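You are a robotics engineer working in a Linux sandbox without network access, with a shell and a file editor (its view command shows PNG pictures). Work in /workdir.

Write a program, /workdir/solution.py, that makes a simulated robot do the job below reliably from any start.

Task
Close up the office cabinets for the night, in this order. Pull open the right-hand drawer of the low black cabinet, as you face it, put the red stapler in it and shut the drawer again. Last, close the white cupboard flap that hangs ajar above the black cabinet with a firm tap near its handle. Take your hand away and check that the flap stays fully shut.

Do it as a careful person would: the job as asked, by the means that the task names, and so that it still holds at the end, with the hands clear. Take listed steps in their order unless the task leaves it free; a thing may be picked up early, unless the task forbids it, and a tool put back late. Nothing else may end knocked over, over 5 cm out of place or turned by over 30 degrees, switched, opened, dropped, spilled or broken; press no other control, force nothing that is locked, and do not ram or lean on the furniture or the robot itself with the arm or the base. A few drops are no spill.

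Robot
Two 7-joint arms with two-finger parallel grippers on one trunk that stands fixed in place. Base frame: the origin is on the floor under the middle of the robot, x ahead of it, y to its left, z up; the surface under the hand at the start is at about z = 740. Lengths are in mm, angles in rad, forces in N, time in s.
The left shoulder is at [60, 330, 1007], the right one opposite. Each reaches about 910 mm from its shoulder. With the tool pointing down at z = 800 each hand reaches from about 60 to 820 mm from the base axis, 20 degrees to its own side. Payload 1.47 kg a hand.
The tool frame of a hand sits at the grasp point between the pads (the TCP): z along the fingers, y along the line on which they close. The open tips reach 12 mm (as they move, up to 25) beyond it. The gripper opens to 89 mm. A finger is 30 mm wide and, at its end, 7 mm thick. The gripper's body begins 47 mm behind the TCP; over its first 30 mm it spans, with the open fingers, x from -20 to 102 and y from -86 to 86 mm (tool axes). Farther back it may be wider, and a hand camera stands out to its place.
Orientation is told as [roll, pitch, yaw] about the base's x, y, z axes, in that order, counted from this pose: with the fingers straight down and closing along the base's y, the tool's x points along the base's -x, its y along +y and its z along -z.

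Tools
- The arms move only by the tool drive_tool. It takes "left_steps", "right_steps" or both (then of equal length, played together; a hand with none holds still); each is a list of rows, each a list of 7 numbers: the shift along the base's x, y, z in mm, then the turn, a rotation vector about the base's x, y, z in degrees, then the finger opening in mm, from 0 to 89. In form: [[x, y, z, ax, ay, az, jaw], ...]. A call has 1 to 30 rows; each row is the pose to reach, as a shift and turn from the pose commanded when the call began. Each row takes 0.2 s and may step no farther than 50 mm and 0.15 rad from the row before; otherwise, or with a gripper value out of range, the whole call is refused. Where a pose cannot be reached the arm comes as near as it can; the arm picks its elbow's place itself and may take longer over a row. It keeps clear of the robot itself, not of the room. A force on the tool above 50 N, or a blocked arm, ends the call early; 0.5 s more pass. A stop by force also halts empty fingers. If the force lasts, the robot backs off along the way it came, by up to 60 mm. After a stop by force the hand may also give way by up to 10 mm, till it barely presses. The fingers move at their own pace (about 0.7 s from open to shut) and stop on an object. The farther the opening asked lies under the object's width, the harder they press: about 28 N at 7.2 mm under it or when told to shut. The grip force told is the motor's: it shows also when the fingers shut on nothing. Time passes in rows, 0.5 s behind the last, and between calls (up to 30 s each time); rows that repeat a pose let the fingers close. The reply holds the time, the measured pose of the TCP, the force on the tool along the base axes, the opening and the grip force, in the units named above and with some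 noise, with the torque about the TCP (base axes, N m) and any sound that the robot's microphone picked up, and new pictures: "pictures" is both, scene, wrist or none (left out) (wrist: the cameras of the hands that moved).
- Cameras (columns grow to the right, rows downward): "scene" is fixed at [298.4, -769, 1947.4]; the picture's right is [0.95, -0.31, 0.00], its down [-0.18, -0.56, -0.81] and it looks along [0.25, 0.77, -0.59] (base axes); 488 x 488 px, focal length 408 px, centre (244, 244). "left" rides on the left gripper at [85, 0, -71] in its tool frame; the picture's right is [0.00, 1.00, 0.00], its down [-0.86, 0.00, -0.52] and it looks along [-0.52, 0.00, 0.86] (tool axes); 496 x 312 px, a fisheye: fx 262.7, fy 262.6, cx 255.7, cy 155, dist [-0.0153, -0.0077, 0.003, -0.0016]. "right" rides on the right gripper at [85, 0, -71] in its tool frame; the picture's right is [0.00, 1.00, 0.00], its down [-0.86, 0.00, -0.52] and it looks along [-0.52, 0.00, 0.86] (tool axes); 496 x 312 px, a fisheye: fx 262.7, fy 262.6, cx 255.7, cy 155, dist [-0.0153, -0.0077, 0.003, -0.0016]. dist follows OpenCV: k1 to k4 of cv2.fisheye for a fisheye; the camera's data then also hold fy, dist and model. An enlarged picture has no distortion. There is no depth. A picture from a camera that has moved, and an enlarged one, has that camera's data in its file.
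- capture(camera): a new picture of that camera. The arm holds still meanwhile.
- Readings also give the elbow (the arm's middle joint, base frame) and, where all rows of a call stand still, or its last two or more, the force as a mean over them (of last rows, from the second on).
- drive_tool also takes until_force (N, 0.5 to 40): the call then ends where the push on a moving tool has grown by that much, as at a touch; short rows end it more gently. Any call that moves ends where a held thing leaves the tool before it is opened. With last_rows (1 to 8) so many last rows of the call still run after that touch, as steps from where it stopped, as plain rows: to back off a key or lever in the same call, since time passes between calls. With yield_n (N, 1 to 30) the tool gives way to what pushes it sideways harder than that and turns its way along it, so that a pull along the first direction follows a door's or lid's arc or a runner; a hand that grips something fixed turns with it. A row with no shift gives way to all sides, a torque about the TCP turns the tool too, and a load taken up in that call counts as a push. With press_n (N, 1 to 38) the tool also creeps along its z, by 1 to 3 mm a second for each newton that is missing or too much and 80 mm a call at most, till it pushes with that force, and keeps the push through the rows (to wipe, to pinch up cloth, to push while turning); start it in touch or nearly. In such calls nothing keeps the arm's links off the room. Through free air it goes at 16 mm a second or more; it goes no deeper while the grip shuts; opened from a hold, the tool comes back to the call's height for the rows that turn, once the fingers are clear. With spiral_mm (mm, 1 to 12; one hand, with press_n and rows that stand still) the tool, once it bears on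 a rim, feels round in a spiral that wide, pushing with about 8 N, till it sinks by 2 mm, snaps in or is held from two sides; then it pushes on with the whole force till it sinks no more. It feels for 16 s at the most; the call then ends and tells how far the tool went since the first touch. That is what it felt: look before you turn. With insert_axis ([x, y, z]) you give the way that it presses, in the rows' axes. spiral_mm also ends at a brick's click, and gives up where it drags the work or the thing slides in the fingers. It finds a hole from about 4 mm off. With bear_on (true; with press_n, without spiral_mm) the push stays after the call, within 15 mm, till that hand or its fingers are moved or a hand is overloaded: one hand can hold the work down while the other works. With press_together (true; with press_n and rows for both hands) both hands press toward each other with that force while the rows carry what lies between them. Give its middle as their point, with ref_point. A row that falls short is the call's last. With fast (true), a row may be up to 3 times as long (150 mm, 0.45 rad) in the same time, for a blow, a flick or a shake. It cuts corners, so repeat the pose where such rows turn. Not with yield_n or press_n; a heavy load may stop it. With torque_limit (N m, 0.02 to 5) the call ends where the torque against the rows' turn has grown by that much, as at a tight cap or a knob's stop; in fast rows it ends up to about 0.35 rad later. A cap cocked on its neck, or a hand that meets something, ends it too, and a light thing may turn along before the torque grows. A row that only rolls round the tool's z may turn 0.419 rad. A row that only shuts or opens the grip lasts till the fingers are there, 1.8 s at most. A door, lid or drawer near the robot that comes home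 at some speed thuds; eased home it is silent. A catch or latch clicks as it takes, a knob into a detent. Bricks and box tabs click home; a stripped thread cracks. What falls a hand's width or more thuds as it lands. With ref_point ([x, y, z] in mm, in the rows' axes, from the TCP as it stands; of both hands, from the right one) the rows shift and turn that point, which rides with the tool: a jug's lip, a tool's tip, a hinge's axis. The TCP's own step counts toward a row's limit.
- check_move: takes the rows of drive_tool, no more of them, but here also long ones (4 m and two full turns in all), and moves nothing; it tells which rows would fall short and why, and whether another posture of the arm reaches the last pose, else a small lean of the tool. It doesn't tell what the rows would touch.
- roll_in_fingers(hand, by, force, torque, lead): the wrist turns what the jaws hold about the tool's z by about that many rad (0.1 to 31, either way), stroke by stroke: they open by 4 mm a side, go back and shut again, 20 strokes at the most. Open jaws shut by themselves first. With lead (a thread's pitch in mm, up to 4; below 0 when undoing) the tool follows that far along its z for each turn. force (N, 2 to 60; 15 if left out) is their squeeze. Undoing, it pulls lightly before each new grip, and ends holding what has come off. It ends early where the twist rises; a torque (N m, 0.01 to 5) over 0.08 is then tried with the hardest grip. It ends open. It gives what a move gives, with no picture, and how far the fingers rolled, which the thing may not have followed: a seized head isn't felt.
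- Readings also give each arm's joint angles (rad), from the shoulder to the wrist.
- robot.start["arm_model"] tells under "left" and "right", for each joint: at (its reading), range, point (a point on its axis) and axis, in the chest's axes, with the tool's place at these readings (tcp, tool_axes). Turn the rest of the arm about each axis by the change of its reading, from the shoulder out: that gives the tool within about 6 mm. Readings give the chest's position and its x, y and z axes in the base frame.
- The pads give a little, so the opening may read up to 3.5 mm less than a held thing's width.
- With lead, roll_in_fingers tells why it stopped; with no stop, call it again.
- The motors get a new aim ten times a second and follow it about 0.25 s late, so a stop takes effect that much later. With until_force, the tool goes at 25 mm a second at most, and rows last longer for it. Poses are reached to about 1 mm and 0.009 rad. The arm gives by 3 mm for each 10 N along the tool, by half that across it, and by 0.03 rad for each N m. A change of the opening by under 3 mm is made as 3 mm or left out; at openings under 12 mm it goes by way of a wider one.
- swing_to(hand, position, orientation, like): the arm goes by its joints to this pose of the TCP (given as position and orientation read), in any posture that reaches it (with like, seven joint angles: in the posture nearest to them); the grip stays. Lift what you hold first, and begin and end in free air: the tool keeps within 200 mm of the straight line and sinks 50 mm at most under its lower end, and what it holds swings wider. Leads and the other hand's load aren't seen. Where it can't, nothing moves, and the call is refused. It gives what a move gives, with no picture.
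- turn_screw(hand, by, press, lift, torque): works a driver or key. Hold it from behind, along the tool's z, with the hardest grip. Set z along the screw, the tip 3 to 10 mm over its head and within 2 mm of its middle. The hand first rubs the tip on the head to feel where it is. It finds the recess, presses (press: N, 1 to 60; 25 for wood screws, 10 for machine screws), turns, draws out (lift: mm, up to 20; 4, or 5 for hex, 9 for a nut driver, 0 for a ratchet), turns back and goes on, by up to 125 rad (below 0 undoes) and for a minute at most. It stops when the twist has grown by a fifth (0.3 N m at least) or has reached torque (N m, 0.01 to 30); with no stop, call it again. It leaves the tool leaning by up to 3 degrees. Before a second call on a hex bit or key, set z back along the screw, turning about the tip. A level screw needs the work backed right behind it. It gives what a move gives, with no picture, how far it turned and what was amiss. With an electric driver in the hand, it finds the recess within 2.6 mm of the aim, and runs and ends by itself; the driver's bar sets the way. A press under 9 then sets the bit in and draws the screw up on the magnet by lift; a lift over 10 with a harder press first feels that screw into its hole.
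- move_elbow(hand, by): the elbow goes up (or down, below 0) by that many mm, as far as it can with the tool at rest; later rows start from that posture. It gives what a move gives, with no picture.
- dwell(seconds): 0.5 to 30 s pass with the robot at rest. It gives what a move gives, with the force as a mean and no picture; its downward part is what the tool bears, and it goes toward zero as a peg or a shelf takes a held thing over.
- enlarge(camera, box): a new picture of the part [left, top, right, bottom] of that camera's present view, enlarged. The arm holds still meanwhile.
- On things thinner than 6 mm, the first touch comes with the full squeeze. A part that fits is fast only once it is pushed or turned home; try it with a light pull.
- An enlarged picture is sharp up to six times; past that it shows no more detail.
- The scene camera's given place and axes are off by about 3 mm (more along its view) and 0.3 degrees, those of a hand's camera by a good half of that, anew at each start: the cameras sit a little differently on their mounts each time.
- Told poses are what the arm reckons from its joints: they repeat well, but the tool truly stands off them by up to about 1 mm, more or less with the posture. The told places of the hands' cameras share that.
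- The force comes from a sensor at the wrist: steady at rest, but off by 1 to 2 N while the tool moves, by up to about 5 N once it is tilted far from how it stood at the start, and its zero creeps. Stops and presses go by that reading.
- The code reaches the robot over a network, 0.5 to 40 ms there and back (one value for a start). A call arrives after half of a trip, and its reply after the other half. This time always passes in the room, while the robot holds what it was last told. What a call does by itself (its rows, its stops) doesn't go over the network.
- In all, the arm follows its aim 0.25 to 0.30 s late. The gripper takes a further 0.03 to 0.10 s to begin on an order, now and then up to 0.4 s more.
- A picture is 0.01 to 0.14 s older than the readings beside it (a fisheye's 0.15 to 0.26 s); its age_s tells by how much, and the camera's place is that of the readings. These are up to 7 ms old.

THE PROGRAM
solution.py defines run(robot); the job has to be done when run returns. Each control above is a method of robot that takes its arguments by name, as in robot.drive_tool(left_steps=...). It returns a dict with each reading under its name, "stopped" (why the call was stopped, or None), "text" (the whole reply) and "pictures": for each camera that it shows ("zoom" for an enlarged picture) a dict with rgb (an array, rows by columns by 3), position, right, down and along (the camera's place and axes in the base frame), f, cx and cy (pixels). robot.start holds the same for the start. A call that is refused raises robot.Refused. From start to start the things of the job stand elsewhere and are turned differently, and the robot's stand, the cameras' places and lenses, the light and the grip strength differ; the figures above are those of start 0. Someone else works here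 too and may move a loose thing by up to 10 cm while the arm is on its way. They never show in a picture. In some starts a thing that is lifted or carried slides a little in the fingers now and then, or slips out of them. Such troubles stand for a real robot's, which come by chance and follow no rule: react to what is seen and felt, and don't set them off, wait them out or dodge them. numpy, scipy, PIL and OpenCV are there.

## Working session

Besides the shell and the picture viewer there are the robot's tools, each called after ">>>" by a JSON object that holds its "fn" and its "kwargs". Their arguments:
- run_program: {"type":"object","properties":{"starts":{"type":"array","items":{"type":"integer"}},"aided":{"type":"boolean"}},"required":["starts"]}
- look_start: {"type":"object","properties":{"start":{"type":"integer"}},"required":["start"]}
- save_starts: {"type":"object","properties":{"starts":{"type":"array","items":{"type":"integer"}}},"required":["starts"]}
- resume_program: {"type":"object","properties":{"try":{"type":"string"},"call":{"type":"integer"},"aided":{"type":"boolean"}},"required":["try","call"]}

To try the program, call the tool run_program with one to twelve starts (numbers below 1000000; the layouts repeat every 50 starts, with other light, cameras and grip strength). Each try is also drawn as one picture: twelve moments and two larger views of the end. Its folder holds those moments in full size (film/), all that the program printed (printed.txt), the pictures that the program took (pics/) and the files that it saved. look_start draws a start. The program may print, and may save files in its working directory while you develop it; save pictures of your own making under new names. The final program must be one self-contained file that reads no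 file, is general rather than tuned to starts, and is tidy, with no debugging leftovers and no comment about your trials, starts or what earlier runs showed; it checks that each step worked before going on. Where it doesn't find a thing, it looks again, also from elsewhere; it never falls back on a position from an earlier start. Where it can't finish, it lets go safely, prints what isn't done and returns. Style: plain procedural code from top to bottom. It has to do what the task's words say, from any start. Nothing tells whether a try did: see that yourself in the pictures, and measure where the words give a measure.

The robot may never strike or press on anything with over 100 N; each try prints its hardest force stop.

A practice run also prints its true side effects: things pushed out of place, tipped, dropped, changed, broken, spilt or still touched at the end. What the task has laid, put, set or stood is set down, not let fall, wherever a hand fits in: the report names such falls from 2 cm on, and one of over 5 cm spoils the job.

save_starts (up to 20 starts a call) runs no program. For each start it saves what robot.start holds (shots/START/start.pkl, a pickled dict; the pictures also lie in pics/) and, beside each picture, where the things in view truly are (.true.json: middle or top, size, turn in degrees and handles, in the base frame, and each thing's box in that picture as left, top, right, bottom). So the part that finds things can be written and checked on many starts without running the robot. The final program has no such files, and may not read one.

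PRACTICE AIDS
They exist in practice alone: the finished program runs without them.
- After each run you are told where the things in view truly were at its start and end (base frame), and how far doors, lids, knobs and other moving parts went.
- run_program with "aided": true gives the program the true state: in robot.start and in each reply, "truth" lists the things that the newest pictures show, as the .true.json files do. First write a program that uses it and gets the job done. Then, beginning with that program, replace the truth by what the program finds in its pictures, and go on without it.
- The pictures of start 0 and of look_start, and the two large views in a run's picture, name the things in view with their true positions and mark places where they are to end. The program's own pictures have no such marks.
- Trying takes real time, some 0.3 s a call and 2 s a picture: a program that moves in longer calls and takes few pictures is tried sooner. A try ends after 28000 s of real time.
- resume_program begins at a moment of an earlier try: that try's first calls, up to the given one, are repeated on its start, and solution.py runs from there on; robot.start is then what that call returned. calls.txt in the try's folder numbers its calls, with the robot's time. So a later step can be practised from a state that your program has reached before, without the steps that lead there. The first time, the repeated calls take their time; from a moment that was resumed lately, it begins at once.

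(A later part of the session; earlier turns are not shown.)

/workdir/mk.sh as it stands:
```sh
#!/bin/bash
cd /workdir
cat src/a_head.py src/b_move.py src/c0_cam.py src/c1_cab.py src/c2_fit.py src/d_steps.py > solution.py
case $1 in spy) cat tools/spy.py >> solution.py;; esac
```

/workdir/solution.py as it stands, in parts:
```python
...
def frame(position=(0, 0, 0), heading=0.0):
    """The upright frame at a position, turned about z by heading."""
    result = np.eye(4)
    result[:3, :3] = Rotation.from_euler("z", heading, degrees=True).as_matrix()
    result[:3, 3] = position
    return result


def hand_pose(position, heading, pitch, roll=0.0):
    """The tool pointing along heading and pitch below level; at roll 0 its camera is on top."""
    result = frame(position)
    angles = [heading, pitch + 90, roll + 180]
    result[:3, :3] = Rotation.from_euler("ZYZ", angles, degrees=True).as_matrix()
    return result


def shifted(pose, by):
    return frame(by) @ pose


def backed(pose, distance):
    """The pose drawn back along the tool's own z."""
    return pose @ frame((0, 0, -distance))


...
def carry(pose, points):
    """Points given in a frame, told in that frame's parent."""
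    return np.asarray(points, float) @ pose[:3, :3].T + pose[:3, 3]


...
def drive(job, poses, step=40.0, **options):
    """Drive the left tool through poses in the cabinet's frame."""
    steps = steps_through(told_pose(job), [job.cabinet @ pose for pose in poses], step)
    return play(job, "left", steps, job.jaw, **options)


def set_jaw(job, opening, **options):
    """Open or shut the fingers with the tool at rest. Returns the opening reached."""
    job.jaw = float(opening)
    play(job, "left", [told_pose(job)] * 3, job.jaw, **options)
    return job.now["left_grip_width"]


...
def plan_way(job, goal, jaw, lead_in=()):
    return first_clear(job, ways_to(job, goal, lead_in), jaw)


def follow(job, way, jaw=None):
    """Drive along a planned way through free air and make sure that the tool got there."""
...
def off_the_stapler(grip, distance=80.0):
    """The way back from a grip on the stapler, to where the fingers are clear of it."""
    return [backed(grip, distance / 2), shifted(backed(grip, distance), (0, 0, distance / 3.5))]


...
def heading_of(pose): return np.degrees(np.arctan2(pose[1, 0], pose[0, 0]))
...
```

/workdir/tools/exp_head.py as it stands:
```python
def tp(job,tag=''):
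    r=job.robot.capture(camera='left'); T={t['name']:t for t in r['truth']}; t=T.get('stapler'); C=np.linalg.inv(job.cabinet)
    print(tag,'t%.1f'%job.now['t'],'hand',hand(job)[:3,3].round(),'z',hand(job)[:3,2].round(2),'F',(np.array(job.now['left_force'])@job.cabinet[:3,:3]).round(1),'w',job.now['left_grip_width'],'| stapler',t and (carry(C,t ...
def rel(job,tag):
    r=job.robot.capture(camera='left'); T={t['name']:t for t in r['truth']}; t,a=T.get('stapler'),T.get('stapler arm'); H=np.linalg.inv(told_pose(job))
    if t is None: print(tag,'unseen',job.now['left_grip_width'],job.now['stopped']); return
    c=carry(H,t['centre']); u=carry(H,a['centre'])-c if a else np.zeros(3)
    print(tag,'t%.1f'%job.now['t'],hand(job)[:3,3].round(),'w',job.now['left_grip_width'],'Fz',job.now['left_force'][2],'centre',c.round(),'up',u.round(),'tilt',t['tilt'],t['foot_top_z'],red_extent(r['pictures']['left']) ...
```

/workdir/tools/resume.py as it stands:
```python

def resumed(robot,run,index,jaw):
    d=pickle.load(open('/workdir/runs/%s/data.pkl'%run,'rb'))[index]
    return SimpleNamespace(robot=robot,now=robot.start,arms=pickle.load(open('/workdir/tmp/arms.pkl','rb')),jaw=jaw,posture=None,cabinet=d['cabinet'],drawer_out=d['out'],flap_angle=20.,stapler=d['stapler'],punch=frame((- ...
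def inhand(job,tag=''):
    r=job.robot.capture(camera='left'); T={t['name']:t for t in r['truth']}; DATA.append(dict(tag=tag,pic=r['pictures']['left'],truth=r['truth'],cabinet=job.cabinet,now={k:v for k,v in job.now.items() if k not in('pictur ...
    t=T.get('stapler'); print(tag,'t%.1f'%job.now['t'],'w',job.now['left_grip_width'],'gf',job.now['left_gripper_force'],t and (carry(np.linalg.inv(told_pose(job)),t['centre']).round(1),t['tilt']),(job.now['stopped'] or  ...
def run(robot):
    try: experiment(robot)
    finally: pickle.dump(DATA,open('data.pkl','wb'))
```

```bash
cd /workdir && sed -n 14,62p runs/050_start41/trace.txt | cut -c1-250; grep lift_stapler runs/050_start41/trace.txt | cut -c1-230
```

```text
stapler_seen #2 True [ 28.  51. 955.] h19 r0 TRUE stapler [ 27.  53. 955.] h19 r0 tilt 0; handle [  -2. -295.  858.] out 297.2; flap 20.0
find_stapler #2  ('[ 28.  51. 955.] h19 r0', 'punch', '[-170.  165.  955.] h20 r0') TRUE stapler [ 27.  53. 955.] h19 r0 tilt 0; handle [  -2. -295.  858.] out 297.2; flap 20.0
   play l t50 n23 [  21.   50. 1088.] miss 1 F [-0.3 -0.2 -0.1] T [ 0.03 -0.04  0.  ] w 79.9 q [ 0.5 -0.3 -0.8  1.9 -0.2  1.4  0. ]   
stapler_stayed #3 True [ 30.  53. 955.] h19 r0 TRUE stapler [ 27.  53. 955.] h19 r0 tilt 0; handle [  -2. -295.  858.] out 297.2; flap 20.0
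   play l t54 n2 [  25.   51. 1030.] miss 1 F [ 0.1 -0.4  0.1] T [0.06 0.01 0.02] w 79.9 q [ 0.5 -0.3 -0.9  2.1 -0.2  1.2  0. ] {'until_force': 4}  
stapler_stayed #4 True [ 30.  53. 955.] h19 r0 TRUE stapler [ 27.  53. 955.] h19 r0 tilt 0; handle [  -2. -295.  858.] out 297.2; flap 20.0
   play l t58 n2 [ 30.  54. 984.] miss 1 F [-0.6 -0.2 -0.1] T [ 0.02 -0.09  0.01] w 79.9 q [ 0.5 -0.2 -0.9  2.1 -0.2  1.  -0. ] {'until_force': 4}  
stapler_stayed #5 False [ 30.  53. 955.] h19 r0 TRUE stapler [ 27.  53. 955.] h19 r0 tilt 0; handle [  -2. -295.  858.] out 297.2; flap 20.0
   play l t60 n3 [  21.   49. 1088.] miss 0 F [-0.1 -0.3 -0.6] T [ 0.03 -0.01  0.01] w 79.9 q [ 0.5 -0.3 -0.8  1.9 -0.2  1.3  0. ]   
stapler_seen #6 True [ 30.  53. 955.] h19 r0 TRUE stapler [ 27.  53. 955.] h19 r0 tilt 0; handle [  -2. -295.  858.] out 297.2; flap 20.0
   play l t62 n1 [  24.   51. 1088.] miss 1 F [-0.  -0.1 -0.1] T [0.01 0.   0.  ] w 79.9 q [ 0.5 -0.3 -0.8  1.9 -0.2  1.3  0. ]   
stapler_stayed #7 True [ 30.  53. 955.] h19 r0 TRUE stapler [ 27.  53. 955.] h19 r0 tilt 0; handle [  -2. -295.  858.] out 297.2; flap 20.0
   play l t66 n2 [  25.   52. 1030.] miss 1 F [-0.5 -0.2 -0.1] T [ 0.03 -0.08  0.  ] w 79.9 q [ 0.4 -0.2 -0.8  2.1 -0.2  1.2  0. ] {'until_force': 4}  
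stapler_stayed #8 True [ 30.  53. 955.] h19 r0 TRUE stapler [ 27.  53. 955.] h19 r0 tilt 0; handle [  -2. -295.  858.] out 297.2; flap 20.0
   play l t69 n2 [ 30.  53. 985.] miss 0 F [-0.1  0.1  0.1] T [-0.04 -0.01  0.  ] w 79.9 q [ 0.5 -0.2 -0.9  2.1 -0.2  1.   0. ] {'until_force': 4}  
stapler_stayed #9 True [ 30.  53. 955.] h19 r0 TRUE stapler [ 27.  53. 955.] h19 r0 tilt 0; handle [  -2. -295.  858.] out 297.2; flap 20.0
   play l t72 n3 [ 30.  53. 985.] miss 0 F [ 0.2 -0.2  0. ] T [0.   0.03 0.02] w 37.0 q [ 0.5 -0.2 -0.9  2.1 -0.2  1.  -0. ]   
stapler_stayed #10 True [ 30.  53. 955.] h19 r0 TRUE stapler [ 27.  52. 955.] h19 r0 tilt 0; handle [  -2. -295.  858.] out 297.2; flap 20.0
   play l t74 n1 [ 30.  53. 997.] miss 1 F [-0.1  0.1 -2.1] T [-0.02  0.    0.01] w 37.0 q [ 0.5 -0.2 -0.9  2.1 -0.2  1.1  0. ]   
lift_stapler #11 False (array([197,  61, 318, 311]), array([203,  47, 314, 311]), 37.0, 19.5, 'lean0 pitch85 h30') TRUE stapler [ 29.  53. 955.] h19 r0 tilt 8; handle [  -2. -295.  858.] out 297.2; flap 20.0
   play l t76 n18 [ 30.  53. 986.] miss 159 F [-0.1 -0.4 -0.4] T [0.05 0.   0.01] w 36.3 q [ 0.5 -0.2 -0.9  2.1 -0.2  1.  -0. ] {'until_force': 4} stopped in row 3 (left hand): the force on the tool changed by as much as was asked; the commanded p 
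   play l t78 n3 [ 30.  53. 986.] miss 0 F [-0.4 -0.4  0. ] T [ 0.06 -0.05  0.01] w 80.5 q [ 0.5 -0.2 -0.9  2.1 -0.2  1.  -0. ]   
   play l t79 n3 [  23.   51. 1089.] miss 0 F [-0.3  0.   0. ] T [ 0.   -0.03  0.  ] w 80.5 q [ 0.4 -0.3 -0.8  1.9 -0.2  1.3  0. ]   
   play l t81 n8 [ -90. -100. 1190.] miss 0 F [-0.7  0.2 -0.3] T [ 0.01 -0.07 -0.06] w 88.8 q [ 0.1 -1.1  0.2  2.6 -0.7  1.1  1.1]   
   play l t82 n1 [ -90. -100. 1190.] miss 1 F [-0.5  0.2 -0.5] T [ 0.03 -0.07 -0.04] w 88.8 q [ 0.1 -1.1  0.2  2.6 -0.7  1.1  1.2]   
stapler_seen #12 True [ 29.  51. 955.] h19 r0 TRUE stapler [ 28.  52. 955.] h19 r0 tilt 0; handle [  -2. -295.  858.] out 297.2; flap 20.0
find_stapler #12  ('[ 29.  51. 955.] h19 r0', 'punch', '[-170.  165.  955.] h20 r0') TRUE stapler [ 28.  52. 955.] h19 r0 tilt 0; handle [  -2. -295.  858.] out 297.2; flap 20.0
   play l t86 n8 [  22.   48. 1088.] miss 1 F [ 0.1  0.1 -0.6] T [0.   0.01 0.  ] w 79.9 q [ 0.4 -0.3 -0.8  1.9 -0.2  1.4  0. ]   
stapler_stayed #13 True [ 30.  52. 955.] h19 r0 TRUE stapler [ 28.  52. 955.] h19 r0 tilt 0; handle [  -2. -295.  858.] out 297.2; flap 20.0
   play l t90 n2 [  26.   51. 1030.] miss 1 F [-0.3  0.  -0.2] T [ 0.01 -0.03  0.01] w 79.9 q [ 0.4 -0.2 -0.8  2.1 -0.2  1.2  0. ] {'until_force': 4}  
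stapler_stayed #14 True [ 31.  53. 955.] h19 r0 TRUE stapler [ 28.  52. 955.] h19 r0 tilt 0; handle [  -2. -295.  858.] out 297.2; flap 20.0
   play l t93 n2 [ 31.  53. 985.] miss 1 F [ 0.1 -0.3 -0.2] T [0.05 0.03 0.01] w 79.9 q [ 0.4 -0.2 -0.8  2.1 -0.2  1.   0. ] {'until_force': 4}  
stapler_stayed #15 True [ 31.  53. 955.] h19 r0 TRUE stapler [ 28.  52. 955.] h19 r0 tilt 0; handle [  -2. -295.  858.] out 297.2; flap 20.0
   play l t96 n3 [ 31.  53. 985.] miss 0 F [-0.3 -0.3 -0.1] T [ 0.03 -0.02  0.01] w 37.3 q [ 0.4 -0.2 -0.8  2.1 -0.2  1.   0. ]   
stapler_stayed #16 True [ 31.  53. 955.] h19 r0 TRUE stapler [ 28.  52. 955.] h19 r0 tilt 0; handle [  -2. -295.  858.] out 297.2; flap 20.0
   play l t97 n1 [ 31.  53. 997.] miss 0 F [-0.2 -0.1 -2.6] T [ 0.   -0.01  0.  ] w 37.3 q [ 0.5 -0.2 -0.9  2.1 -0.2  1.1  0. ]   
lift_stapler #17 False (array([196,  65, 318, 311]), array([202,  49, 313, 311]), 37.3, 19.8, 'lean1 pitch85 h30') TRUE stapler [ 29.  53. 955.] h19 r0 tilt 8; handle [  -2. -295.  858.] out 297.2; flap 20.0
   play l t100 n17 [ 31.  53. 986.] miss 159 F [-0.5 -0.4 -0.2] T [ 0.01 -0.05  0.02] w 37.0 q [ 0.5 -0.2 -0.9  2.1 -0.2  1.   0. ] {'until_force': 4} stopped in row 3 (left hand): the force on the tool changed by as much as was asked; the commanded 
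   play l t101 n3 [ 31.  53. 986.] miss 0 F [-0.6 -0.3  0. ] T [ 0.04 -0.09  0.02] w 79.9 q [ 0.5 -0.2 -0.9  2.1 -0.2  1.   0. ]   
   play l t103 n4 [  24.   50. 1088.] miss 0 F [ 0.1 -0.  -0.3] T [-0.01  0.04  0.  ] w 79.9 q [ 0.4 -0.3 -0.8  1.9 -0.2  1.3  0. ]   
   play l t105 n8 [ -89. -100. 1189.] miss 1 F [-0.5  0.3 -0.6] T [ 0.01 -0.07 -0.05] w 88.8 q [ 0.1 -1.1  0.2  2.6 -0.7  1.1  1.2]   
   play l t106 n1 [ -90. -100. 1190.] miss 1 F [-0.6  0.1 -0.4] T [ 0.03 -0.07 -0.05] w 88.8 q [ 0.1 -1.1  0.2  2.6 -0.7  1.1  1.2]   
stapler_seen #18 True [ 28.  51. 955.] h19 r0 TRUE stapler [ 28.  52. 955.] h19 r0 tilt 0; handle [  -2. -295.  858.] out 297.2; flap 20.0
find_stapler #18  ('[ 28.  51. 955.] h19 r0', 'punch', '[-170.  165.  955.] h20 r0') TRUE stapler [ 28.  52. 955.] h19 r0 tilt 0; handle [  -2. -295.  858.] out 297.2; flap 20.0
   play l t109 n8 [  22.   48. 1088.] miss 0 F [-0.2  0.1 -0.4] T [ 0.   -0.04  0.  ] w 79.9 q [ 0.4 -0.3 -0.8  1.9 -0.2  1.3  0.1]   
stapler_stayed #19 True [ 30.  52. 955.] h19 r0 TRUE stapler [ 28.  52. 955.] h19 r0 tilt 0; handle [  -2. -295.  858.] out 297.2; flap 20.0
   play l t113 n2 [  26.   50. 1030.] miss 1 F [-0.2 -0.3  0. ] T [ 0.06 -0.03  0.01] w 79.9 q [ 0.5 -0.2 -0.8  2.1 -0.2  1.2  0. ] {'until_force': 4}  
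stapler_stayed #20 True [ 31.  52. 955.] h19 r0 TRUE stapler [ 28.  52. 955.] h19 r0 tilt 0; handle [  -2. -295.  858.] out 297.2; flap 20.0
   play l t117 n2 [ 30.  53. 985.] miss 1 F [-0.1  0.1 -0.3] T [ 0.   -0.01  0.  ] w 79.9 q [ 0.5 -0.2 -0.9  2.1 -0.2  1.   0. ] {'until_force': 4}  
lift_stapler #11 False (array([197,  61, 318, 311]), array([203,  47, 314, 311]), 37.0, 19.5, 'lean0 pitch85 h30') TRUE stapler [ 29.  53. 955.] h19 r0 tilt 8; handle [  -2. -295.  858.] out 297.2; flap 20.0
lift_stapler #17 False (array([196,  65, 318, 311]), array([202,  49, 313, 311]), 37.3, 19.8, 'lean1 pitch85 h30') TRUE stapler [ 29.  53. 955.] h19 r0 tilt 8; handle [  -2. -295.  858.] out 297.2; flap 20.0
lift_stapler #27 False (array([196,  63, 317, 311]), array([202,  48, 312, 311]), 37.0, 20.2, 'lean1 pitch85 h30') TRUE stapler [ 29.  52. 955.] h19 r0 tilt 8; handle [  -2. -295.  858.] out 297.2; flap 20.0
lift_stapler #33 False (array([196,  62, 317, 311]), array([201,  47, 313, 311]), 37.0, 19.2, 'lean1 pitch85 h30') TRUE stapler [ 30.  52. 955.] h20 r0 tilt 8; handle [  -2. -295.  858.] out 297.2; flap 20.0
lift_stapler #39 False (array([197,  63, 319, 311]), array([202,  48, 313, 311]), 37.3, 19.5, 'lean1 pitch85 h30') TRUE stapler [ 31.  52. 955.] h20 r0 tilt 8; handle [  -2. -295.  858.] out 297.2; flap 20.0
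lift_stapler #49 False (array([197,  60, 319, 311]), array([202,  46, 313, 311]), 37.0, 19.4, 'lean0 pitch85 h30') TRUE stapler [ 31.  51. 955.] h20 r0 tilt 8; handle [  -2. -295.  858.] out 297.2; flap 20.0
lift_stapler #55 False (array([196,  64, 317, 311]), array([201,  49, 312, 311]), 37.0, 19.5, 'lean1 pitch85 h30') TRUE stapler [ 31.  50. 955.] h20 r0 tilt 8; handle [  -2. -295.  858.] out 297.2; flap 20.0
lift_stapler #61 False (array([195,  60, 317, 311]), array([201,  46, 313, 311]), 37.3, 19.9, 'lean0 pitch85 h30') TRUE stapler [ 32.  50. 955.] h20 r0 tilt 8; handle [  -2. -295.  858.] out 297.2; flap 20.0
lift_stapler #67 False (array([196,  63, 318, 311]), array([202,  48, 313, 311]), 37.3, 19.7, 'lean0 pitch85 h29') TRUE stapler [ 31.  50. 955.] h20 r0 tilt 8; handle [  -2. -295.  858.] out 297.2; flap 20.0
```

```bash
cd /workdir && grep -H "lift_stapler" runs/0[234]*/trace.txt | grep -v 050_ | sed 's/runs\///; s/\/trace.txt:lift_stapler//; s/array//g; s/TRUE stapler//; s/; handle.*//' | grep -E "lean[0-6] " | cut -c1-170 | tail -n 60
```

```text
024_start52 #13 True (([200,  55, 305, 311]), ([200,  55, 305, 311]), 38.1, 21.3, 'lean1 pitch72 h30')  [-21.  82. 967.] h26 r0 tilt 0
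024_start53 #7 True (([215,  97, 293, 311]), ([215,  97, 293, 311]), 36.0, 28.4, 'lean4 pitch38 h52')  [ 57. 126. 967.] h-148 r0 tilt 0
024_start53 #13 True (([206,  68, 302, 311]), ([206,  67, 302, 311]), 35.2, 27.8, 'lean0 pitch54 h39')  [ 23.  72. 967.] h-158 r0 tilt 1
024_start57 #20 True (([201,  62, 309, 311]), ([201,  62, 309, 311]), 35.3, 27.8, 'lean2 pitch72 h40')  [-73.  65. 967.] h-169 r0 tilt 0
024_start60 #15 True (([192,  61, 317, 311]), ([192,  61, 317, 311]), 38.0, 27.9, 'lean0 pitch72 h30')  [-21.  82. 967.] h-154 r0 tilt 0
024_start62 #17 True (([207,  63, 306, 311]), ([207,  63, 306, 311]), 37.9, 20.4, 'lean0 pitch62 h32')  [ 22.  68. 967.] h55 r0 tilt 0
024_start63 #13 False (([0., 0., 0., 0.]), ([203,  61, 316, 311]), 36.3, 27.8, 'lean0 pitch85 h30')  [ 20.  70. 967.] h35 r0 tilt 0
024_start63 #19 True (([203,  60, 318, 311]), ([203,  60, 318, 311]), 36.9, 27.9, 'lean0 pitch85 h29')  [ 21.  69. 966.] h35 r0 tilt 0
024_start64 #19 True (([200,  59, 300, 311]), ([200,  59, 300, 311]), 37.3, 25.6, 'lean0 pitch62 h32')  [ 22.  75. 967.] h25 r0 tilt 0
024_start75 #13 True (([205,  65, 303, 311]), ([205,  65, 302, 311]), 35.2, 20.7, 'lean3 pitch54 h40')  [ 23.  69. 966.] h-142 r0 tilt 2
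025_start52 #5 True (([260, 176, 308, 311]), ([261, 176, 307, 311]), 47.9, 20.0, 'lean3 pitch54 h33')  [ 12.  85. 967.] h4 r0 tilt 93
026_start62 #14 True (([194,  59, 312, 311]), ([194,  59, 312, 311]), 37.9, 21.4, 'lean2 pitch72 h31')  [ -7.  82. 967.] h-160 r0 tilt 0
027_start66 #7 True (([197,  58, 305, 311]), ([198,  58, 305, 311]), 36.4, 25.4, 'lean4 pitch62 h33') 
027_start67 #7 True (([207,  58, 311, 311]), ([207,  58, 311, 311]), 37.9, 22.5, 'lean0 pitch72 h30') 
027_start68 #7 True (([214,  40, 299, 311]), ([214,  40, 299, 311]), 35.9, 28.0, 'lean4 pitch62 h51') 
027_start68 #13 True (([205,  58, 311, 311]), ([205,  58, 311, 311]), 38.1, 28.0, 'lean1 pitch72 h30') 
027_start69 #13 True (([205,  57, 311, 311]), ([205,  57, 311, 311]), 38.0, 27.4, 'lean0 pitch72 h30') 
027_start70 #7 True (([193,  55, 303, 311]), ([193,  55, 303, 311]), 37.6, 26.0, 'lean1 pitch62 h33') 
027_start71 #16 True (([209,  61, 308, 311]), ([209,  61, 308, 311]), 37.4, 28.0, 'lean0 pitch62 h32') 
027_start72 #7 True (([215, 103, 298, 311]), ([214, 103, 298, 311]), 35.8, 28.2, 'lean5 pitch38 h51') 
027_start72 #13 True (([210,  71, 303, 311]), ([210,  72, 303, 311]), 34.9, 27.6, 'lean0 pitch54 h39') 
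027_start73 #11 True (([207, 100, 302, 311]), ([207, 100, 302, 311]), 37.7, 27.8, 'lean2 pitch62 h32') 
027_start74 #7 True (([188,  82, 322, 311]), ([188,  82, 322, 311]), 37.3, 22.5, 'lean0 pitch85 h29') 
027_start76 #7 True (([192,  62, 314, 311]), ([192,  63, 314, 311]), 38.0, 27.8, 'lean0 pitch72 h30') 
027_start77 #7 True (([205,  40, 300, 311]), ([205,  40, 300, 311]), 36.0, 28.2, 'lean5 pitch54 h38') 
027_start79 #7 True (([205,  55, 309, 311]), ([205,  55, 309, 311]), 38.0, 28.0, 'lean1 pitch72 h30') 
028_start53 #7 True (([215,  97, 293, 311]), ([215,  97, 293, 311]), 36.0, 28.4, 'lean3 pitch38 h51') 
028_start53 #13 True (([206,  67, 302, 311]), ([207,  67, 302, 311]), 35.2, 27.5, 'lean0 pitch54 h38') 
028_start69 #13 True (([204,  55, 310, 311]), ([204,  54, 310, 311]), 38.0, 27.4, 'lean0 pitch72 h29') 
028_start77 #7 True (([205,  41, 300, 311]), ([205,  41, 300, 311]), 36.0, 28.2, 'lean5 pitch54 h40') 
032_start31 #7 True (([203,  58, 308, 311]), ([204,  58, 308, 311]), 38.0, 27.9, 'lean1 pitch72 h30')  [ 15. 149. 966.] h83 r0 tilt 0
032_start33 #6 False (([201,  53, 313, 311]), ([201,  53, 314, 311]), 38.0, 28.7, 'lean1 pitch72 h18')  [ 36. 117. 955.] h74 r0 tilt 0
032_start33 #11 False (([201,  52, 313, 311]), ([201,  52, 313, 311]), 38.0, 28.1, 'lean1 pitch72 h18')  [ 36. 117. 955.] h74 r0 tilt 0
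032_start33 #16 False (([202,  53, 314, 311]), ([201,  54, 314, 311]), 38.0, 28.2, 'lean1 pitch72 h18')  [ 36. 117. 955.] h74 r0 tilt 0
032_start33 #22 True (([202,  54, 314, 311]), ([202,  54, 314, 311]), 38.0, 28.2, 'lean0 pitch72 h30')  [ 36. 117. 966.] h74 r0 tilt 0
033_start100 #7 True (([205,  29, 305, 311]), ([205,  29, 305, 311]), 35.3, 21.1, 'lean4 pitch54 h39') 
033_start101 #7 True (([213,  71, 304, 311]), ([212,  71, 304, 311]), 35.7, 27.5, 'lean3 pitch54 h38') 
033_start102 #13 True (([206,  59, 313, 311]), ([206,  59, 313, 311]), 38.1, 22.8, 'lean0 pitch72 h31') 
033_start103 #7 True (([217,  96, 297, 311]), ([216,  96, 297, 311]), 36.0, 21.1, 'lean3 pitch38 h52') 
033_start103 #13 True (([208,  66, 305, 311]), ([208,  66, 305, 311]), 35.2, 21.6, 'lean0 pitch54 h40') 
033_start104 #7 True (([206,  57, 314, 311]), ([206,  56, 314, 311]), 38.1, 27.8, 'lean1 pitch72 h31') 
033_start105 #11 True (([209,  74, 298, 311]), ([209,  74, 298, 311]), 35.6, 27.3, 'lean4 pitch54 h38') 
033_start106 #7 True (([213,  73, 304, 311]), ([213,  73, 304, 311]), 35.2, 27.7, 'lean2 pitch54 h39') 
033_start108 #7 True (([209,  65, 307, 311]), ([209,  65, 307, 311]), 35.6, 27.8, 'lean3 pitch53 h40') 
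033_start109 #13 True (([190,  61, 318, 311]), ([189,  61, 318, 311]), 37.9, 28.0, 'lean0 pitch72 h30') 
033_start81 #10 True (([212,  16, 298, 311]), ([212,  16, 298, 311]), 36.0, 27.2, 'lean6 pitch62 h53') 
033_start81 #16 True (([204,  57, 308, 311]), ([204,  57, 308, 311]), 38.0, 27.3, 'lean0 pitch72 h30') 
033_start83 #7 True (([200,  55, 310, 311]), ([200,  55, 310, 311]), 38.1, 27.8, 'lean1 pitch72 h30') 
034_start107 #15 True (([207,  75, 297, 311]), ([207,  75, 297, 311]), 35.1, 27.8, 'lean0 pitch54 h39')  [ -6.  81. 967.] h46 r0 tilt 0
035_start19 #17 True (([202,  57, 311, 311]), ([202,  57, 311, 311]), 37.6, 25.8, 'lean0 pitch62 h33')  [ 20.  74. 967.] h-154 r0 tilt 0
035_start52 #19 True (([200,  58, 305, 311]), ([200,  58, 305, 311]), 38.1, 21.3, 'lean0 pitch72 h30')  [-18.  83. 967.] h26 r0 tilt 0
035_start60 #18 True (([193,  61, 318, 311]), ([194,  62, 318, 311]), 38.0, 28.2, 'lean0 pitch72 h29')  [-16.  79. 966.] h-155 r0 tilt 0
035_start84 #16 True (([199,  61, 315, 311]), ([199,  61, 315, 311]), 37.6, 28.1, 'lean3 pitch72 h31')  [-13.  77. 966.] h-124 r0 tilt 2
```

```bash
cd /workdir && sed -n 18,26p runs/050_start41/calls.txt; ./mk.sh spy && cat tools/resume.py tools/exp_head.py >> solution.py && cat >> solution.py <<'EOF'
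def truth_pose(job):
    r=job.robot.capture(camera='left'); t={t['name']:t for t in r['truth']}['stapler']
    return np.linalg.inv(job.cabinet)@frame(t['centre'][:2]+[t['foot_top_z'][0]],t['yaw']), t
def experiment(robot):
    job=resumed(robot,'050_start41',2,89.)
    S,t=truth_pose(job); S[2,3]=955; first=True
    for pitch,h in ((85,30),(72,30),(62,33),(85,26)):
      for off in (-10,0,10,20):
        grip=hand_pose(carry(S,(off,0,h)),heading_of(S),pitch)
        if first:
            job.stapler=S; way,_=plan_way(job,off_the_stapler(grip)[1],80); follow(job,way,80); first=False
        drive(job,[backed(grip,35),grip],15.)
        w=set_jaw(job,0); drive(job,[shifted(grip,(0,0,25))]); job.now=robot.dwell(seconds=1)
        P,t=truth_pose(job); T=np.array(job.now['left_torque'])@(job.cabinet@S)[:3,:3]
        print(pitch,h,off,'w',w,job.now['left_grip_width'],'gf',job.now['left_gripper_force'],'tilt',t['tilt'],t['foot_top_z'],'centre',carry(np.linalg.inv(job.cabinet@S),t['centre']).round(1),'Fz',job.now['left_force'][2],'T',T.round(3))
        drive(job,[grip],10.); set_jaw(job,80); drive(job,[backed(grip,35)])
        S,t=truth_pose(job); S[2,3]=955
EOF
```

```text
18 42.9 s swing_to
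19 43.6 s drive_tool
20 44.6 s dwell
21 44.6 s capture
22 50.1 s drive_tool
23 51.2 s dwell
24 51.2 s capture
25 54.1 s drive_tool
26 55.1 s dwell
```

>>> {"fn": "resume_program", "kwargs": {"try": "050_start41", "call": 22, "aided": true}}

```text
start 41: the program ran to its end; ended at 196 s after 146 calls; force stops 0; side effects: none; picture: runs/051_start41/film.png
truly, at the start (base frame, mm): right base drawer middle [438.0, 684.0, 841.0], slid to 0.0 (shut 0.0, open 374.0); stapler middle [467.0, 529.0, 971.0], turned 19.0 degrees; right cupboard flap middle [234.0, 638.0, 1580.0], turned to 20.0 degrees (shut 0.0, open 85.0); stapler arm middle [468.0, 529.0, 996.0], turned to -0.0 degrees (shut 0.0, open 9.0); hole punch lever middle [274.0, 630.0, 1013.0], turned to -0.0 degrees (shut 0.0, open 16.0); hole punch middle [270.0, 640.0, 974.0], turned 20.0 degrees; sealed deionised water bottle middle [630.0, 630.0, 1110.0], turned -30.0 degrees
truly, at the end (base frame, mm): right base drawer middle [438.0, 386.0, 841.0], slid to 297.2 (shut 0.0, open 374.0); stapler middle [468.0, 531.0, 971.0], turned 20.0 degrees; inside of the right base drawer top [438.0, 451.0, 812.0], turned 0.0 degrees; right cupboard flap middle [234.0, 638.0, 1580.0], turned to 20.0 degrees (shut 0.0, open 85.0); stapler arm middle [470.0, 531.0, 996.0], turned to -0.0 degrees (shut 0.0, open 9.0); sealed deionised water bottle middle [630.0, 630.0, 1110.0], turned -30.0 degrees; pencil middle [548.0, 562.0, 816.0], turned 83.0 degrees; hole punch lever middle [274.0, 630.0, 1013.0], turned to -0.0 degrees (shut 0.0, open 16.0); hole punch middle [270.0, 640.0, 974.0], turned 20.0 degrees; sealed deionised water bottle middle [712.0, 618.0, 1110.0], turned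 -20.0 degrees; sealed deionised water bottle middle [794.0, 630.0, 1110.0], turned -10.0 degrees; receipts box middle [353.0, 870.0, 1006.0], turned 0.0 degrees; sealed deionised water bottle middle [876.0, 618.0, 1110.0], turned 0.0 degrees; price list middle [70.0, 600.0, 959.0], turned 84.0 degrees; archive binder middle [185.0, 870.0, 1049.0], turned 0.0 degrees
truly, parts that move: right base drawer slides from 0 (shut) to 374 (open) mm: 0 at the start, 0 to 297.2 on the way, 297.2 at the end; right cupboard flap turns from 0 (shut) to 85 (open) degrees: 20 at the start, 20 to 20 on the way, 20 at the end; stapler arm turns from 0 (shut) to 9 (open) degrees: -0 at the start, -0 to 0.2 on the way, -0 at the end; hole punch lever turns from 0 (shut) to 16 (open) degrees: -0 at the start, -0 to -0 on the way, -0 at the end; middle base drawer slides from 0 (shut) to 374 (open) mm: 0 at the start, 0 to 0 on the way, 0 at the end; right base door turns from 0 (shut) to 100 (open) degrees: 0 at the start, 0 to 0 on the way, 0 at the end
85 30 -10 w 37.3 37.3 gf 19.3 tilt 15 [955.0, 1024.0] centre [ 2.2  0.3 34. ] Fz -1.3 T [ 0.02 -0.07  0.02]
85 30 0 w 37.3 37.0 gf 19.5 tilt 17 [954.0, 1028.0] centre [ 2.2  0.3 36. ] Fz -1.3 T [ 0.06 -0.03  0.01]
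85 30 10 w 37.3 37.3 gf 19.2 tilt 0 [980.0, 1012.0] centre [ 1.3  0.6 41. ] Fz -2.3 T [-0.01  0.01  0.  ]
85 30 20 w 37.6 37.6 gf 19.7 tilt 0 [980.0, 1012.0] centre [ 0. -0. 41.] Fz -2.5 T [ 0.03 -0.06  0.  ]
72 30 -10 w 38.0 38.0 gf 20.0 tilt 2 [976.0, 1014.0] centre [-0.9  0.3 40. ] Fz -2.4 T [-0.03  0.01 -0.01]
72 30 0 w 38.0 38.0 gf 19.8 tilt 0 [980.0, 1013.0] centre [ 0.9 -0.3 42. ] Fz -2.9 T [-0.07 -0.07 -0.02]
72 30 10 w 38.0 38.0 gf 20.2 tilt 0 [980.0, 1012.0] centre [ 0.  0. 41.] Fz -2.5 T [-0.04 -0.02  0.  ]
72 30 20 w 38.0 38.0 gf 19.9 tilt 0 [980.0, 1012.0] centre [-0.6  1.3 41. ] Fz -2.4 T [-0.02 -0.06  0.01]
62 33 -10 w 37.3 37.0 gf 19.5 tilt 11 [961.0, 1023.0] centre [ 1.3  0.6 37. ] Fz -2.3 T [-0.   -0.03  0.01]
62 33 0 w 37.3 37.3 gf 19.6 tilt 0 [980.0, 1012.0] centre [ 0.9 -0.3 41. ] Fz -2.5 T [ 0.   -0.02  0.02]
62 33 10 w 37.3 37.3 gf 19.7 tilt 0 [979.0, 1012.0] centre [ 0.3  0.9 40. ] Fz -2.2 T [-0.05 -0.01 -0.01]
62 33 20 w 37.6 37.6 gf 19.5 tilt 1 [979.0, 1014.0] centre [ 0.9 -0.3 41. ] Fz -2.4 T [ 0.   -0.09  0.01]
85 26 -10 w 38.0 38.0 gf 19.7 tilt 0 [979.0, 1011.0] centre [ 0.3  0.9 40. ] Fz -2.5 T [0.02 0.01 0.  ]
85 26 0 w 38.0 38.0 gf 19.7 tilt 0 [980.0, 1012.0] centre [ 0.3  0.9 41. ] Fz -2.6 T [ 0.03 -0.03  0.01]
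85 26 10 w 38.0 38.0 gf 19.9 tilt 0 [980.0, 1012.0] centre [ 0.9 -0.3 41. ] Fz -2.8 T [ 0.02 -0.08  0.01]
85 26 20 w 38.0 38.0 gf 19.7 tilt 0 [980.0, 1013.0] centre [ 0.  0. 41.] Fz -2.7 T [ 0.03 -0.09  0.01]
```

```bash
cd /workdir && python3 - <<'EOF'
s=open('solution.py').read()
s=s.replace("((85,30),(72,30),(62,33),(85,26))","((85,28),(72,30),(62,33),(54,39))").replace("for off in (-10,0,10,20):","for off in (-15,-5,10,25,35):")
open('solution.py','w').write(s)
EOF
cat tools/fake.py
```

```text
# kinematic stand-in for the robot, to test the planning offline
import sys,pickle,time,os,numpy as np
from multiprocessing import Pool
for f in('a_head','b_move','c0_cam','c1_cab','c2_fit','d_steps'): exec(open('/workdir/src/%s.py'%f).read())
np.set_printoptions(precision=2,suppress=True,linewidth=170)
STANDS={'A':((718,28),-45),'B':((754,-7),-45),'C':((683,-7),-45),'D':((438,528),0),'E':((438,478),0)}
st=pickle.load(open('/workdir/shots/0/start.pkl','rb'))
def heading_of(pose): return np.degrees(np.arctan2(pose[1, 0], pose[0, 0]))
def setq(job,side,q):
    a=job.arms[side]; T=joint_moves(a.axes,a.points,q)[-1]@a.tool
    job.now={**job.now,side+'_joint angles':q,side+'_position':T[:3,3],side+'_orientation':Rotation.from_matrix(T[:3,:3]@TOOL_AT_ZERO).as_euler('xyz'),'stopped':None}
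def play(job,side,steps,jaw,**o):
    q=joints_now(job,side); W=job.W
    global JOINT_MARGIN,LEAST_ELBOW_BEND
    keep=JOINT_MARGIN,LEAST_ELBOW_BEND; JOINT_MARGIN,LEAST_ELBOW_BEND=0,0.5
    stopped=None
    try:
      for s in steps_through(told_pose(job,side),steps,25 if 'until_force' not in o else 4):
        if side=='left':
            h=np.linalg.inv(job.cabinet)@s
            if W.held is not None and 'until_force' in o:
                P=h@W.held; z=carry(P,(0,0,25))[2]-(25 if P[2,2]>.5 else 19)
                if z<(DRAWER_FLOOR_Z if P[1,3]<15 else COUNTER_Z): stopped='touch'; break
            if W.bar and h[1,3]>0: stopped='touch'; break
        q=next_posture(job.arms[side],q,s)
        if q is None: raise Trouble('FAKE: fell short')
        setq(job,side,q)
    finally: JOINT_MARGIN,LEAST_ELBOW_BEND=keep
    if side=='left':
        h=hand(job); w=jaw
        if o.get('fast'): W.flap=0
        if W.held is not None: W.stapler=h@W.held
        if W.bar: W.out=max(0,-h[1,3]-8)
        if jaw>0:
            if W.held is not None: W.stapler=frame((*W.stapler[:2,3],0),heading_of(W.stapler))@frame((0,0,DRAWER_FLOOR_Z if W.stapler[1,3]<15 else COUNTER_Z))@frame((0,0,resting(W.roll)[2,3]))@shifted(resting(W.roll),-resting(W.roll)[:3,3])
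            W.held=None; W.bar=False
        elif abs(h[2,3]-HANDLE_Z)<10 and abs(h[1,3]+W.out)<20 and W.held is None: W.bar=True; w=11
        elif W.held is not None or np.linalg.norm(h[:3,3]-carry(W.stapler,(0,0,40)))<85:
            if W.held is None: W.grips.append((side,h,W.stapler))
            W.held=np.linalg.inv(h)@W.stapler; w=36
        job.now[side+'_grip_width']=w; W.qs.append(q)
    return stopped
def go(job,p):
    for _ in pictures_from(job,p): return
    raise Trouble('no way to view')
def look(job): return None
def red_extent(p): return np.zeros(4)
def stapler_seen(job,p): job.stapler=job.W.stapler; return True
def find_stapler(job): go_to_overview(job); job.stapler=job.W.stapler
def stapler_stayed(job,p,tolerance=0): job.stapler=job.W.stapler; return True
def measure_drawer(job): go(job,shifted(OVERVIEW,(0,-job.drawer_out*0.7,0))); job.drawer_out=job.W.out
def measure_flap(job): go(job,FLAP_VIEW); job.flap_angle=job.W.flap
def mk(stand,sp):
    (x,y),a=stand; roll=sp[3] if len(sp)>3 else 0
    job=SimpleNamespace(now=dict(st),side='left',arms={h:upright_arm(st,h) for h in('left','right')},cabinet=frame((x,y,0),a),drawer_out=0,flap_angle=20,punch=frame((-168,162,955),20),stapler=frame((sp[0],sp[1],955),sp[2])@resting(roll),jaw=89.,posture=None,robot=SimpleNamespace())
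    job.robot.dwell=lambda seconds: job.now
    job.robot.Refused=KeyError
    def swing_to(hand,position,orientation,like): setq(job,'left',np.array(like)); return job.now
    job.robot.swing_to=swing_to
    job.W=SimpleNamespace(held=None,bar=False,out=0,flap=20,stapler=job.stapler,grips=[],qs=[],roll=roll)
    return job
def describe(job):
    return ['l%.0f p%.0f x%.0f h%.0f s%.0f'%(np.degrees(np.arcsin(abs(h[2,1]))),np.degrees(np.arcsin(-h[2,2])),(np.linalg.inv(P)@h)[0,3],h[2,3]-955,np.degrees(np.arcsin(abs(h[:3,1]@P[:3,0])))) for s,h,P in job.W.grips]
def one(arg):
    name,stand,sp=arg; job=mk(stand,sp); t=time.time()
    try:
        park_right_arm(job); go_to_overview(job); open_drawer(job); put_stapler_away(job); shut_drawer(job); tap_flap_shut(job); r='ok'
    except Trouble as e: r=str(e)
    return name,tuple(np.round(sp).astype(int).tolist()),r,round(time.time()-t),describe(job)
def only_stapler(arg):
    name,stand,sp=arg; job=mk(stand,sp); t=time.time()
    try:
        park_right_arm(job); go_to_overview(job); job.drawer_out=job.W.out=296; put_stapler_away(job); r='ok'
    except Trouble as e: r=str(e)
    return name,tuple(np.round(sp).astype(int).tolist()),r,round(time.time()-t),describe(job)
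def known():
    import json,glob
    out=[]
    for k in range(30):
        T=[t for f in glob.glob('/workdir/shots/%d/**/*scene*.true.json'%k,recursive=True) for t in json.load(open(f))['things']]
        dr=[t for t in T if t['name']=='right base drawer'][0]; s=[t for t in T if t['name']=='stapler'][0]
        n=np.array(dr['axis']); o=np.array(dr['handles'][0]); a=np.degrees(np.arctan2(n[0],-n[1]))
        p=np.linalg.inv(frame((o[0],o[1],0),a))@frame(s['centre'],s['yaw'])
        out.append((k,((o[0],o[1]),a),(p[0,3],p[1,3],heading_of(p))))
    return out
def letter(stand): return min(STANDS,key=lambda k:np.hypot(*np.subtract(STANDS[k][0],stand[0])))
def free(sp,margin=8):
    job=mk(STANDS['A'],sp); R=room_boxes(job)
    B=packed([R[k] for k in('punch','wall','archive','papers')]+[(frame((192,153,955)),(-25,25,-25,25,0,300))])
    pts=carry(job.stapler,[(x,y,10) for x in np.linspace(-75,75,11) for y in(-19,19)])
    return gap(B,pts,np.zeros(len(pts)))>margin and pts[:,1].min()>15 and np.hypot(*(pts[:,:2]-(192,153)).T).min()>35+margin
def moved(n,seed=0):
    rng=np.random.default_rng(seed); K=known(); out=[]
    while len(out)<n:
        k,stand,sp=K[len(out)%30]; r=rng.uniform(45,100); a=rng.uniform(0,2*np.pi); q=(sp[0]+r*np.cos(a),sp[1]+r*np.sin(a),sp[2]+rng.uniform(-30,30))
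        if free(q): out.append(('%d%s'%(k,letter(stand)),stand,q))
    return out
def fallen(n,seed=0):
    rng=np.random.default_rng(seed); K=known(); out=[]
    while len(out)<n:
        k,stand,sp=K[len(out)%30]; f=rng.uniform(0,1); q=(sp[0]*(.6+.4*f)+rng.normal(0,12),45+(sp[1]-45)*f+rng.normal(0,12),sp[2]+rng.uniform(-15,15),rng.choice([90,-90]))
        if free(q,0): out.append(('%d%s'%(k,letter(stand)),stand,q))
    return out
if __name__=='__main__':
    mode=sys.argv[1]; n=int(sys.argv[2]) if len(sys.argv)>2 else 30
    f,L={'known':lambda:(one,known()),'moved':lambda:(only_stapler,moved(n)),'fallen':lambda:(only_stapler,fallen(n))}[mode]()
    with Pool() as P: R=P.map(f,L,1)
    for r in R:
        if r[2]!='ok' or len(r[4])>2 or (mode!='fallen' and int(r[4][-1].split()[3][1:])>43) or len(sys.argv)>3: print(r)
    print(mode,sum(r[2]=='ok' for r in R),'of',len(R),'max time',max(r[3] for r in R),'grips',np.bincount([len(r[4]) for r in R]))
```

>>> {"fn": "resume_program", "kwargs": {"try": "050_start41", "call": 22, "aided": true}}

```text
start 41: the program ran to its end; ended at 232 s after 182 calls; force stops 0; side effects: none; picture: runs/052_start41/film.png
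truly, at the start (base frame, mm): right base drawer middle [438.0, 684.0, 841.0], slid to 0.0 (shut 0.0, open 374.0); stapler middle [467.0, 529.0, 971.0], turned 19.0 degrees; right cupboard flap middle [234.0, 638.0, 1580.0], turned to 20.0 degrees (shut 0.0, open 85.0); stapler arm middle [468.0, 529.0, 996.0], turned to -0.0 degrees (shut 0.0, open 9.0); hole punch lever middle [274.0, 630.0, 1013.0], turned to -0.0 degrees (shut 0.0, open 16.0); hole punch middle [270.0, 640.0, 974.0], turned 20.0 degrees; sealed deionised water bottle middle [630.0, 630.0, 1110.0], turned -30.0 degrees
truly, at the end (base frame, mm): right base drawer middle [438.0, 386.0, 841.0], slid to 297.2 (shut 0.0, open 374.0); stapler middle [468.0, 535.0, 971.0], turned 17.0 degrees; inside of the right base drawer top [438.0, 451.0, 812.0], turned 0.0 degrees; right cupboard flap middle [234.0, 638.0, 1580.0], turned to 20.0 degrees (shut 0.0, open 85.0); stapler arm middle [469.0, 535.0, 996.0], turned to -0.0 degrees (shut 0.0, open 9.0); sealed deionised water bottle middle [630.0, 630.0, 1110.0], turned -30.0 degrees; pencil middle [548.0, 562.0, 816.0], turned 83.0 degrees; hole punch lever middle [274.0, 630.0, 1013.0], turned to -0.0 degrees (shut 0.0, open 16.0); hole punch middle [270.0, 640.0, 974.0], turned 20.0 degrees; sealed deionised water bottle middle [712.0, 618.0, 1110.0], turned -20.0 degrees; sealed deionised water bottle middle [794.0, 630.0, 1110.0], turned -10.0 degrees; receipts box middle [353.0, 870.0, 1006.0], turned 0.0 degrees; sealed deionised water bottle middle [876.0, 618.0, 1110.0], turned 0.0 degrees; price list middle [70.0, 600.0, 959.0], turned 84.0 degrees; archive binder middle [185.0, 870.0, 1049.0], turned 0.0 degrees
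truly, parts that move: right base drawer slides from 0 (shut) to 374 (open) mm: 0 at the start, 0 to 297.2 on the way, 297.2 at the end; right cupboard flap turns from 0 (shut) to 85 (open) degrees: 20 at the start, 20 to 20 on the way, 20 at the end; stapler arm turns from 0 (shut) to 9 (open) degrees: -0 at the start, -0 to 0.2 on the way, -0 at the end; hole punch lever turns from 0 (shut) to 16 (open) degrees: -0 at the start, -0 to -0 on the way, -0 at the end
85 28 -15 w 38.0 38.0 gf 19.6 tilt 0 [979.0, 1012.0] centre [ 0.  0. 41.] Fz -2.5 T [0.01 0.02 0.  ]
85 28 -5 w 38.0 38.0 gf 19.8 tilt 0 [980.0, 1013.0] centre [ 0.  0. 41.] Fz -2.5 T [-0.    0.02  0.  ]
85 28 10 w 38.0 38.0 gf 20.0 tilt 0 [980.0, 1013.0] centre [ 0.9 -0.3 41. ] Fz -2.1 T [ 0.01 -0.03  0.  ]
85 28 25 w 38.0 38.0 gf 20.1 tilt 0 [979.0, 1011.0] centre [ 0. -0. 40.] Fz -2.3 T [-0.02 -0.05  0.  ]
85 28 35 w 38.0 38.0 gf 20.0 tilt 1 [979.0, 1012.0] centre [ 0.3  0.9 41. ] Fz -3.0 T [-0.02 -0.06  0.  ]
72 30 -15 w 38.0 38.0 gf 19.5 tilt 15 [955.0, 1024.0] centre [ 2.2  0.3 34. ] Fz -0.7 T [-0.07 -0.11 -0.04]
72 30 -5 w 38.0 38.0 gf 19.6 tilt 0 [980.0, 1013.0] centre [ 1.  -0.3 41. ] Fz -2.6 T [-0.    0.02  0.02]
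72 30 10 w 38.0 38.0 gf 20.1 tilt 0 [981.0, 1013.0] centre [ 0. -0. 42.] Fz -2.3 T [-0.03 -0.07  0.01]
72 30 25 w 38.0 38.0 gf 20.2 tilt 1 [980.0, 1013.0] centre [ 1.  -0.3 42. ] Fz -2.6 T [-0.02 -0.12 -0.01]
72 30 35 w 38.0 38.0 gf 20.4 tilt 1 [980.0, 1013.0] centre [ 0. -0. 41.] Fz -2.4 T [-0.01 -0.09  0.01]
62 33 -15 w 37.6 37.3 gf 20.0 tilt 12 [959.0, 1023.0] centre [ 1.3  0.6 36. ] Fz -2.4 T [-0.03 -0.02  0.01]
62 33 -5 w 37.3 37.3 gf 19.2 tilt 11 [963.0, 1024.0] centre [ 2.2  0.3 39. ] Fz -2.2 T [-0.05 -0.02  0.  ]
62 33 10 w 37.3 37.3 gf 19.8 tilt 1 [978.0, 1011.0] centre [ 0.  0. 39.] Fz -2.5 T [ 0.04 -0.1   0.03]
62 33 25 w 37.6 37.6 gf 20.0 tilt 1 [979.0, 1013.0] centre [ 0.3  1.  41. ] Fz -2.6 T [ 0.03 -0.14  0.03]
62 33 35 w 38.0 38.0 gf 19.8 tilt 1 [978.0, 1014.0] centre [-1.   0.3 41. ] Fz -2.7 T [ 0.03 -0.11  0.03]
54 39 -15 w 35.3 35.3 gf 19.9 tilt 1 [979.0, 1012.0] centre [ 0.3  1.  41. ] Fz -2.6 T [ 0.01 -0.04  0.02]
54 39 -5 w 35.3 35.3 gf 20.5 tilt 0 [979.0, 1011.0] centre [ 1.  -0.3 40. ] Fz -2.6 T [-0.01 -0.05  0.01]
54 39 10 w 35.3 35.3 gf 20.0 tilt 1 [978.0, 1012.0] centre [-1.   0.3 40. ] Fz -2.7 T [ 0.03 -0.1   0.04]
54 39 25 w 34.6 34.6 gf 20.0 tilt 1 [978.0, 1013.0] centre [-1.   0.3 41. ] Fz -2.6 T [ 0.02 -0.13  0.04]
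54 39 35 w 34.3 34.3 gf 19.7 tilt 0 [979.0, 1012.0] centre [-1.   0.3 41. ] Fz -2.2 T [ 0.03 -0.11  0.03]
```

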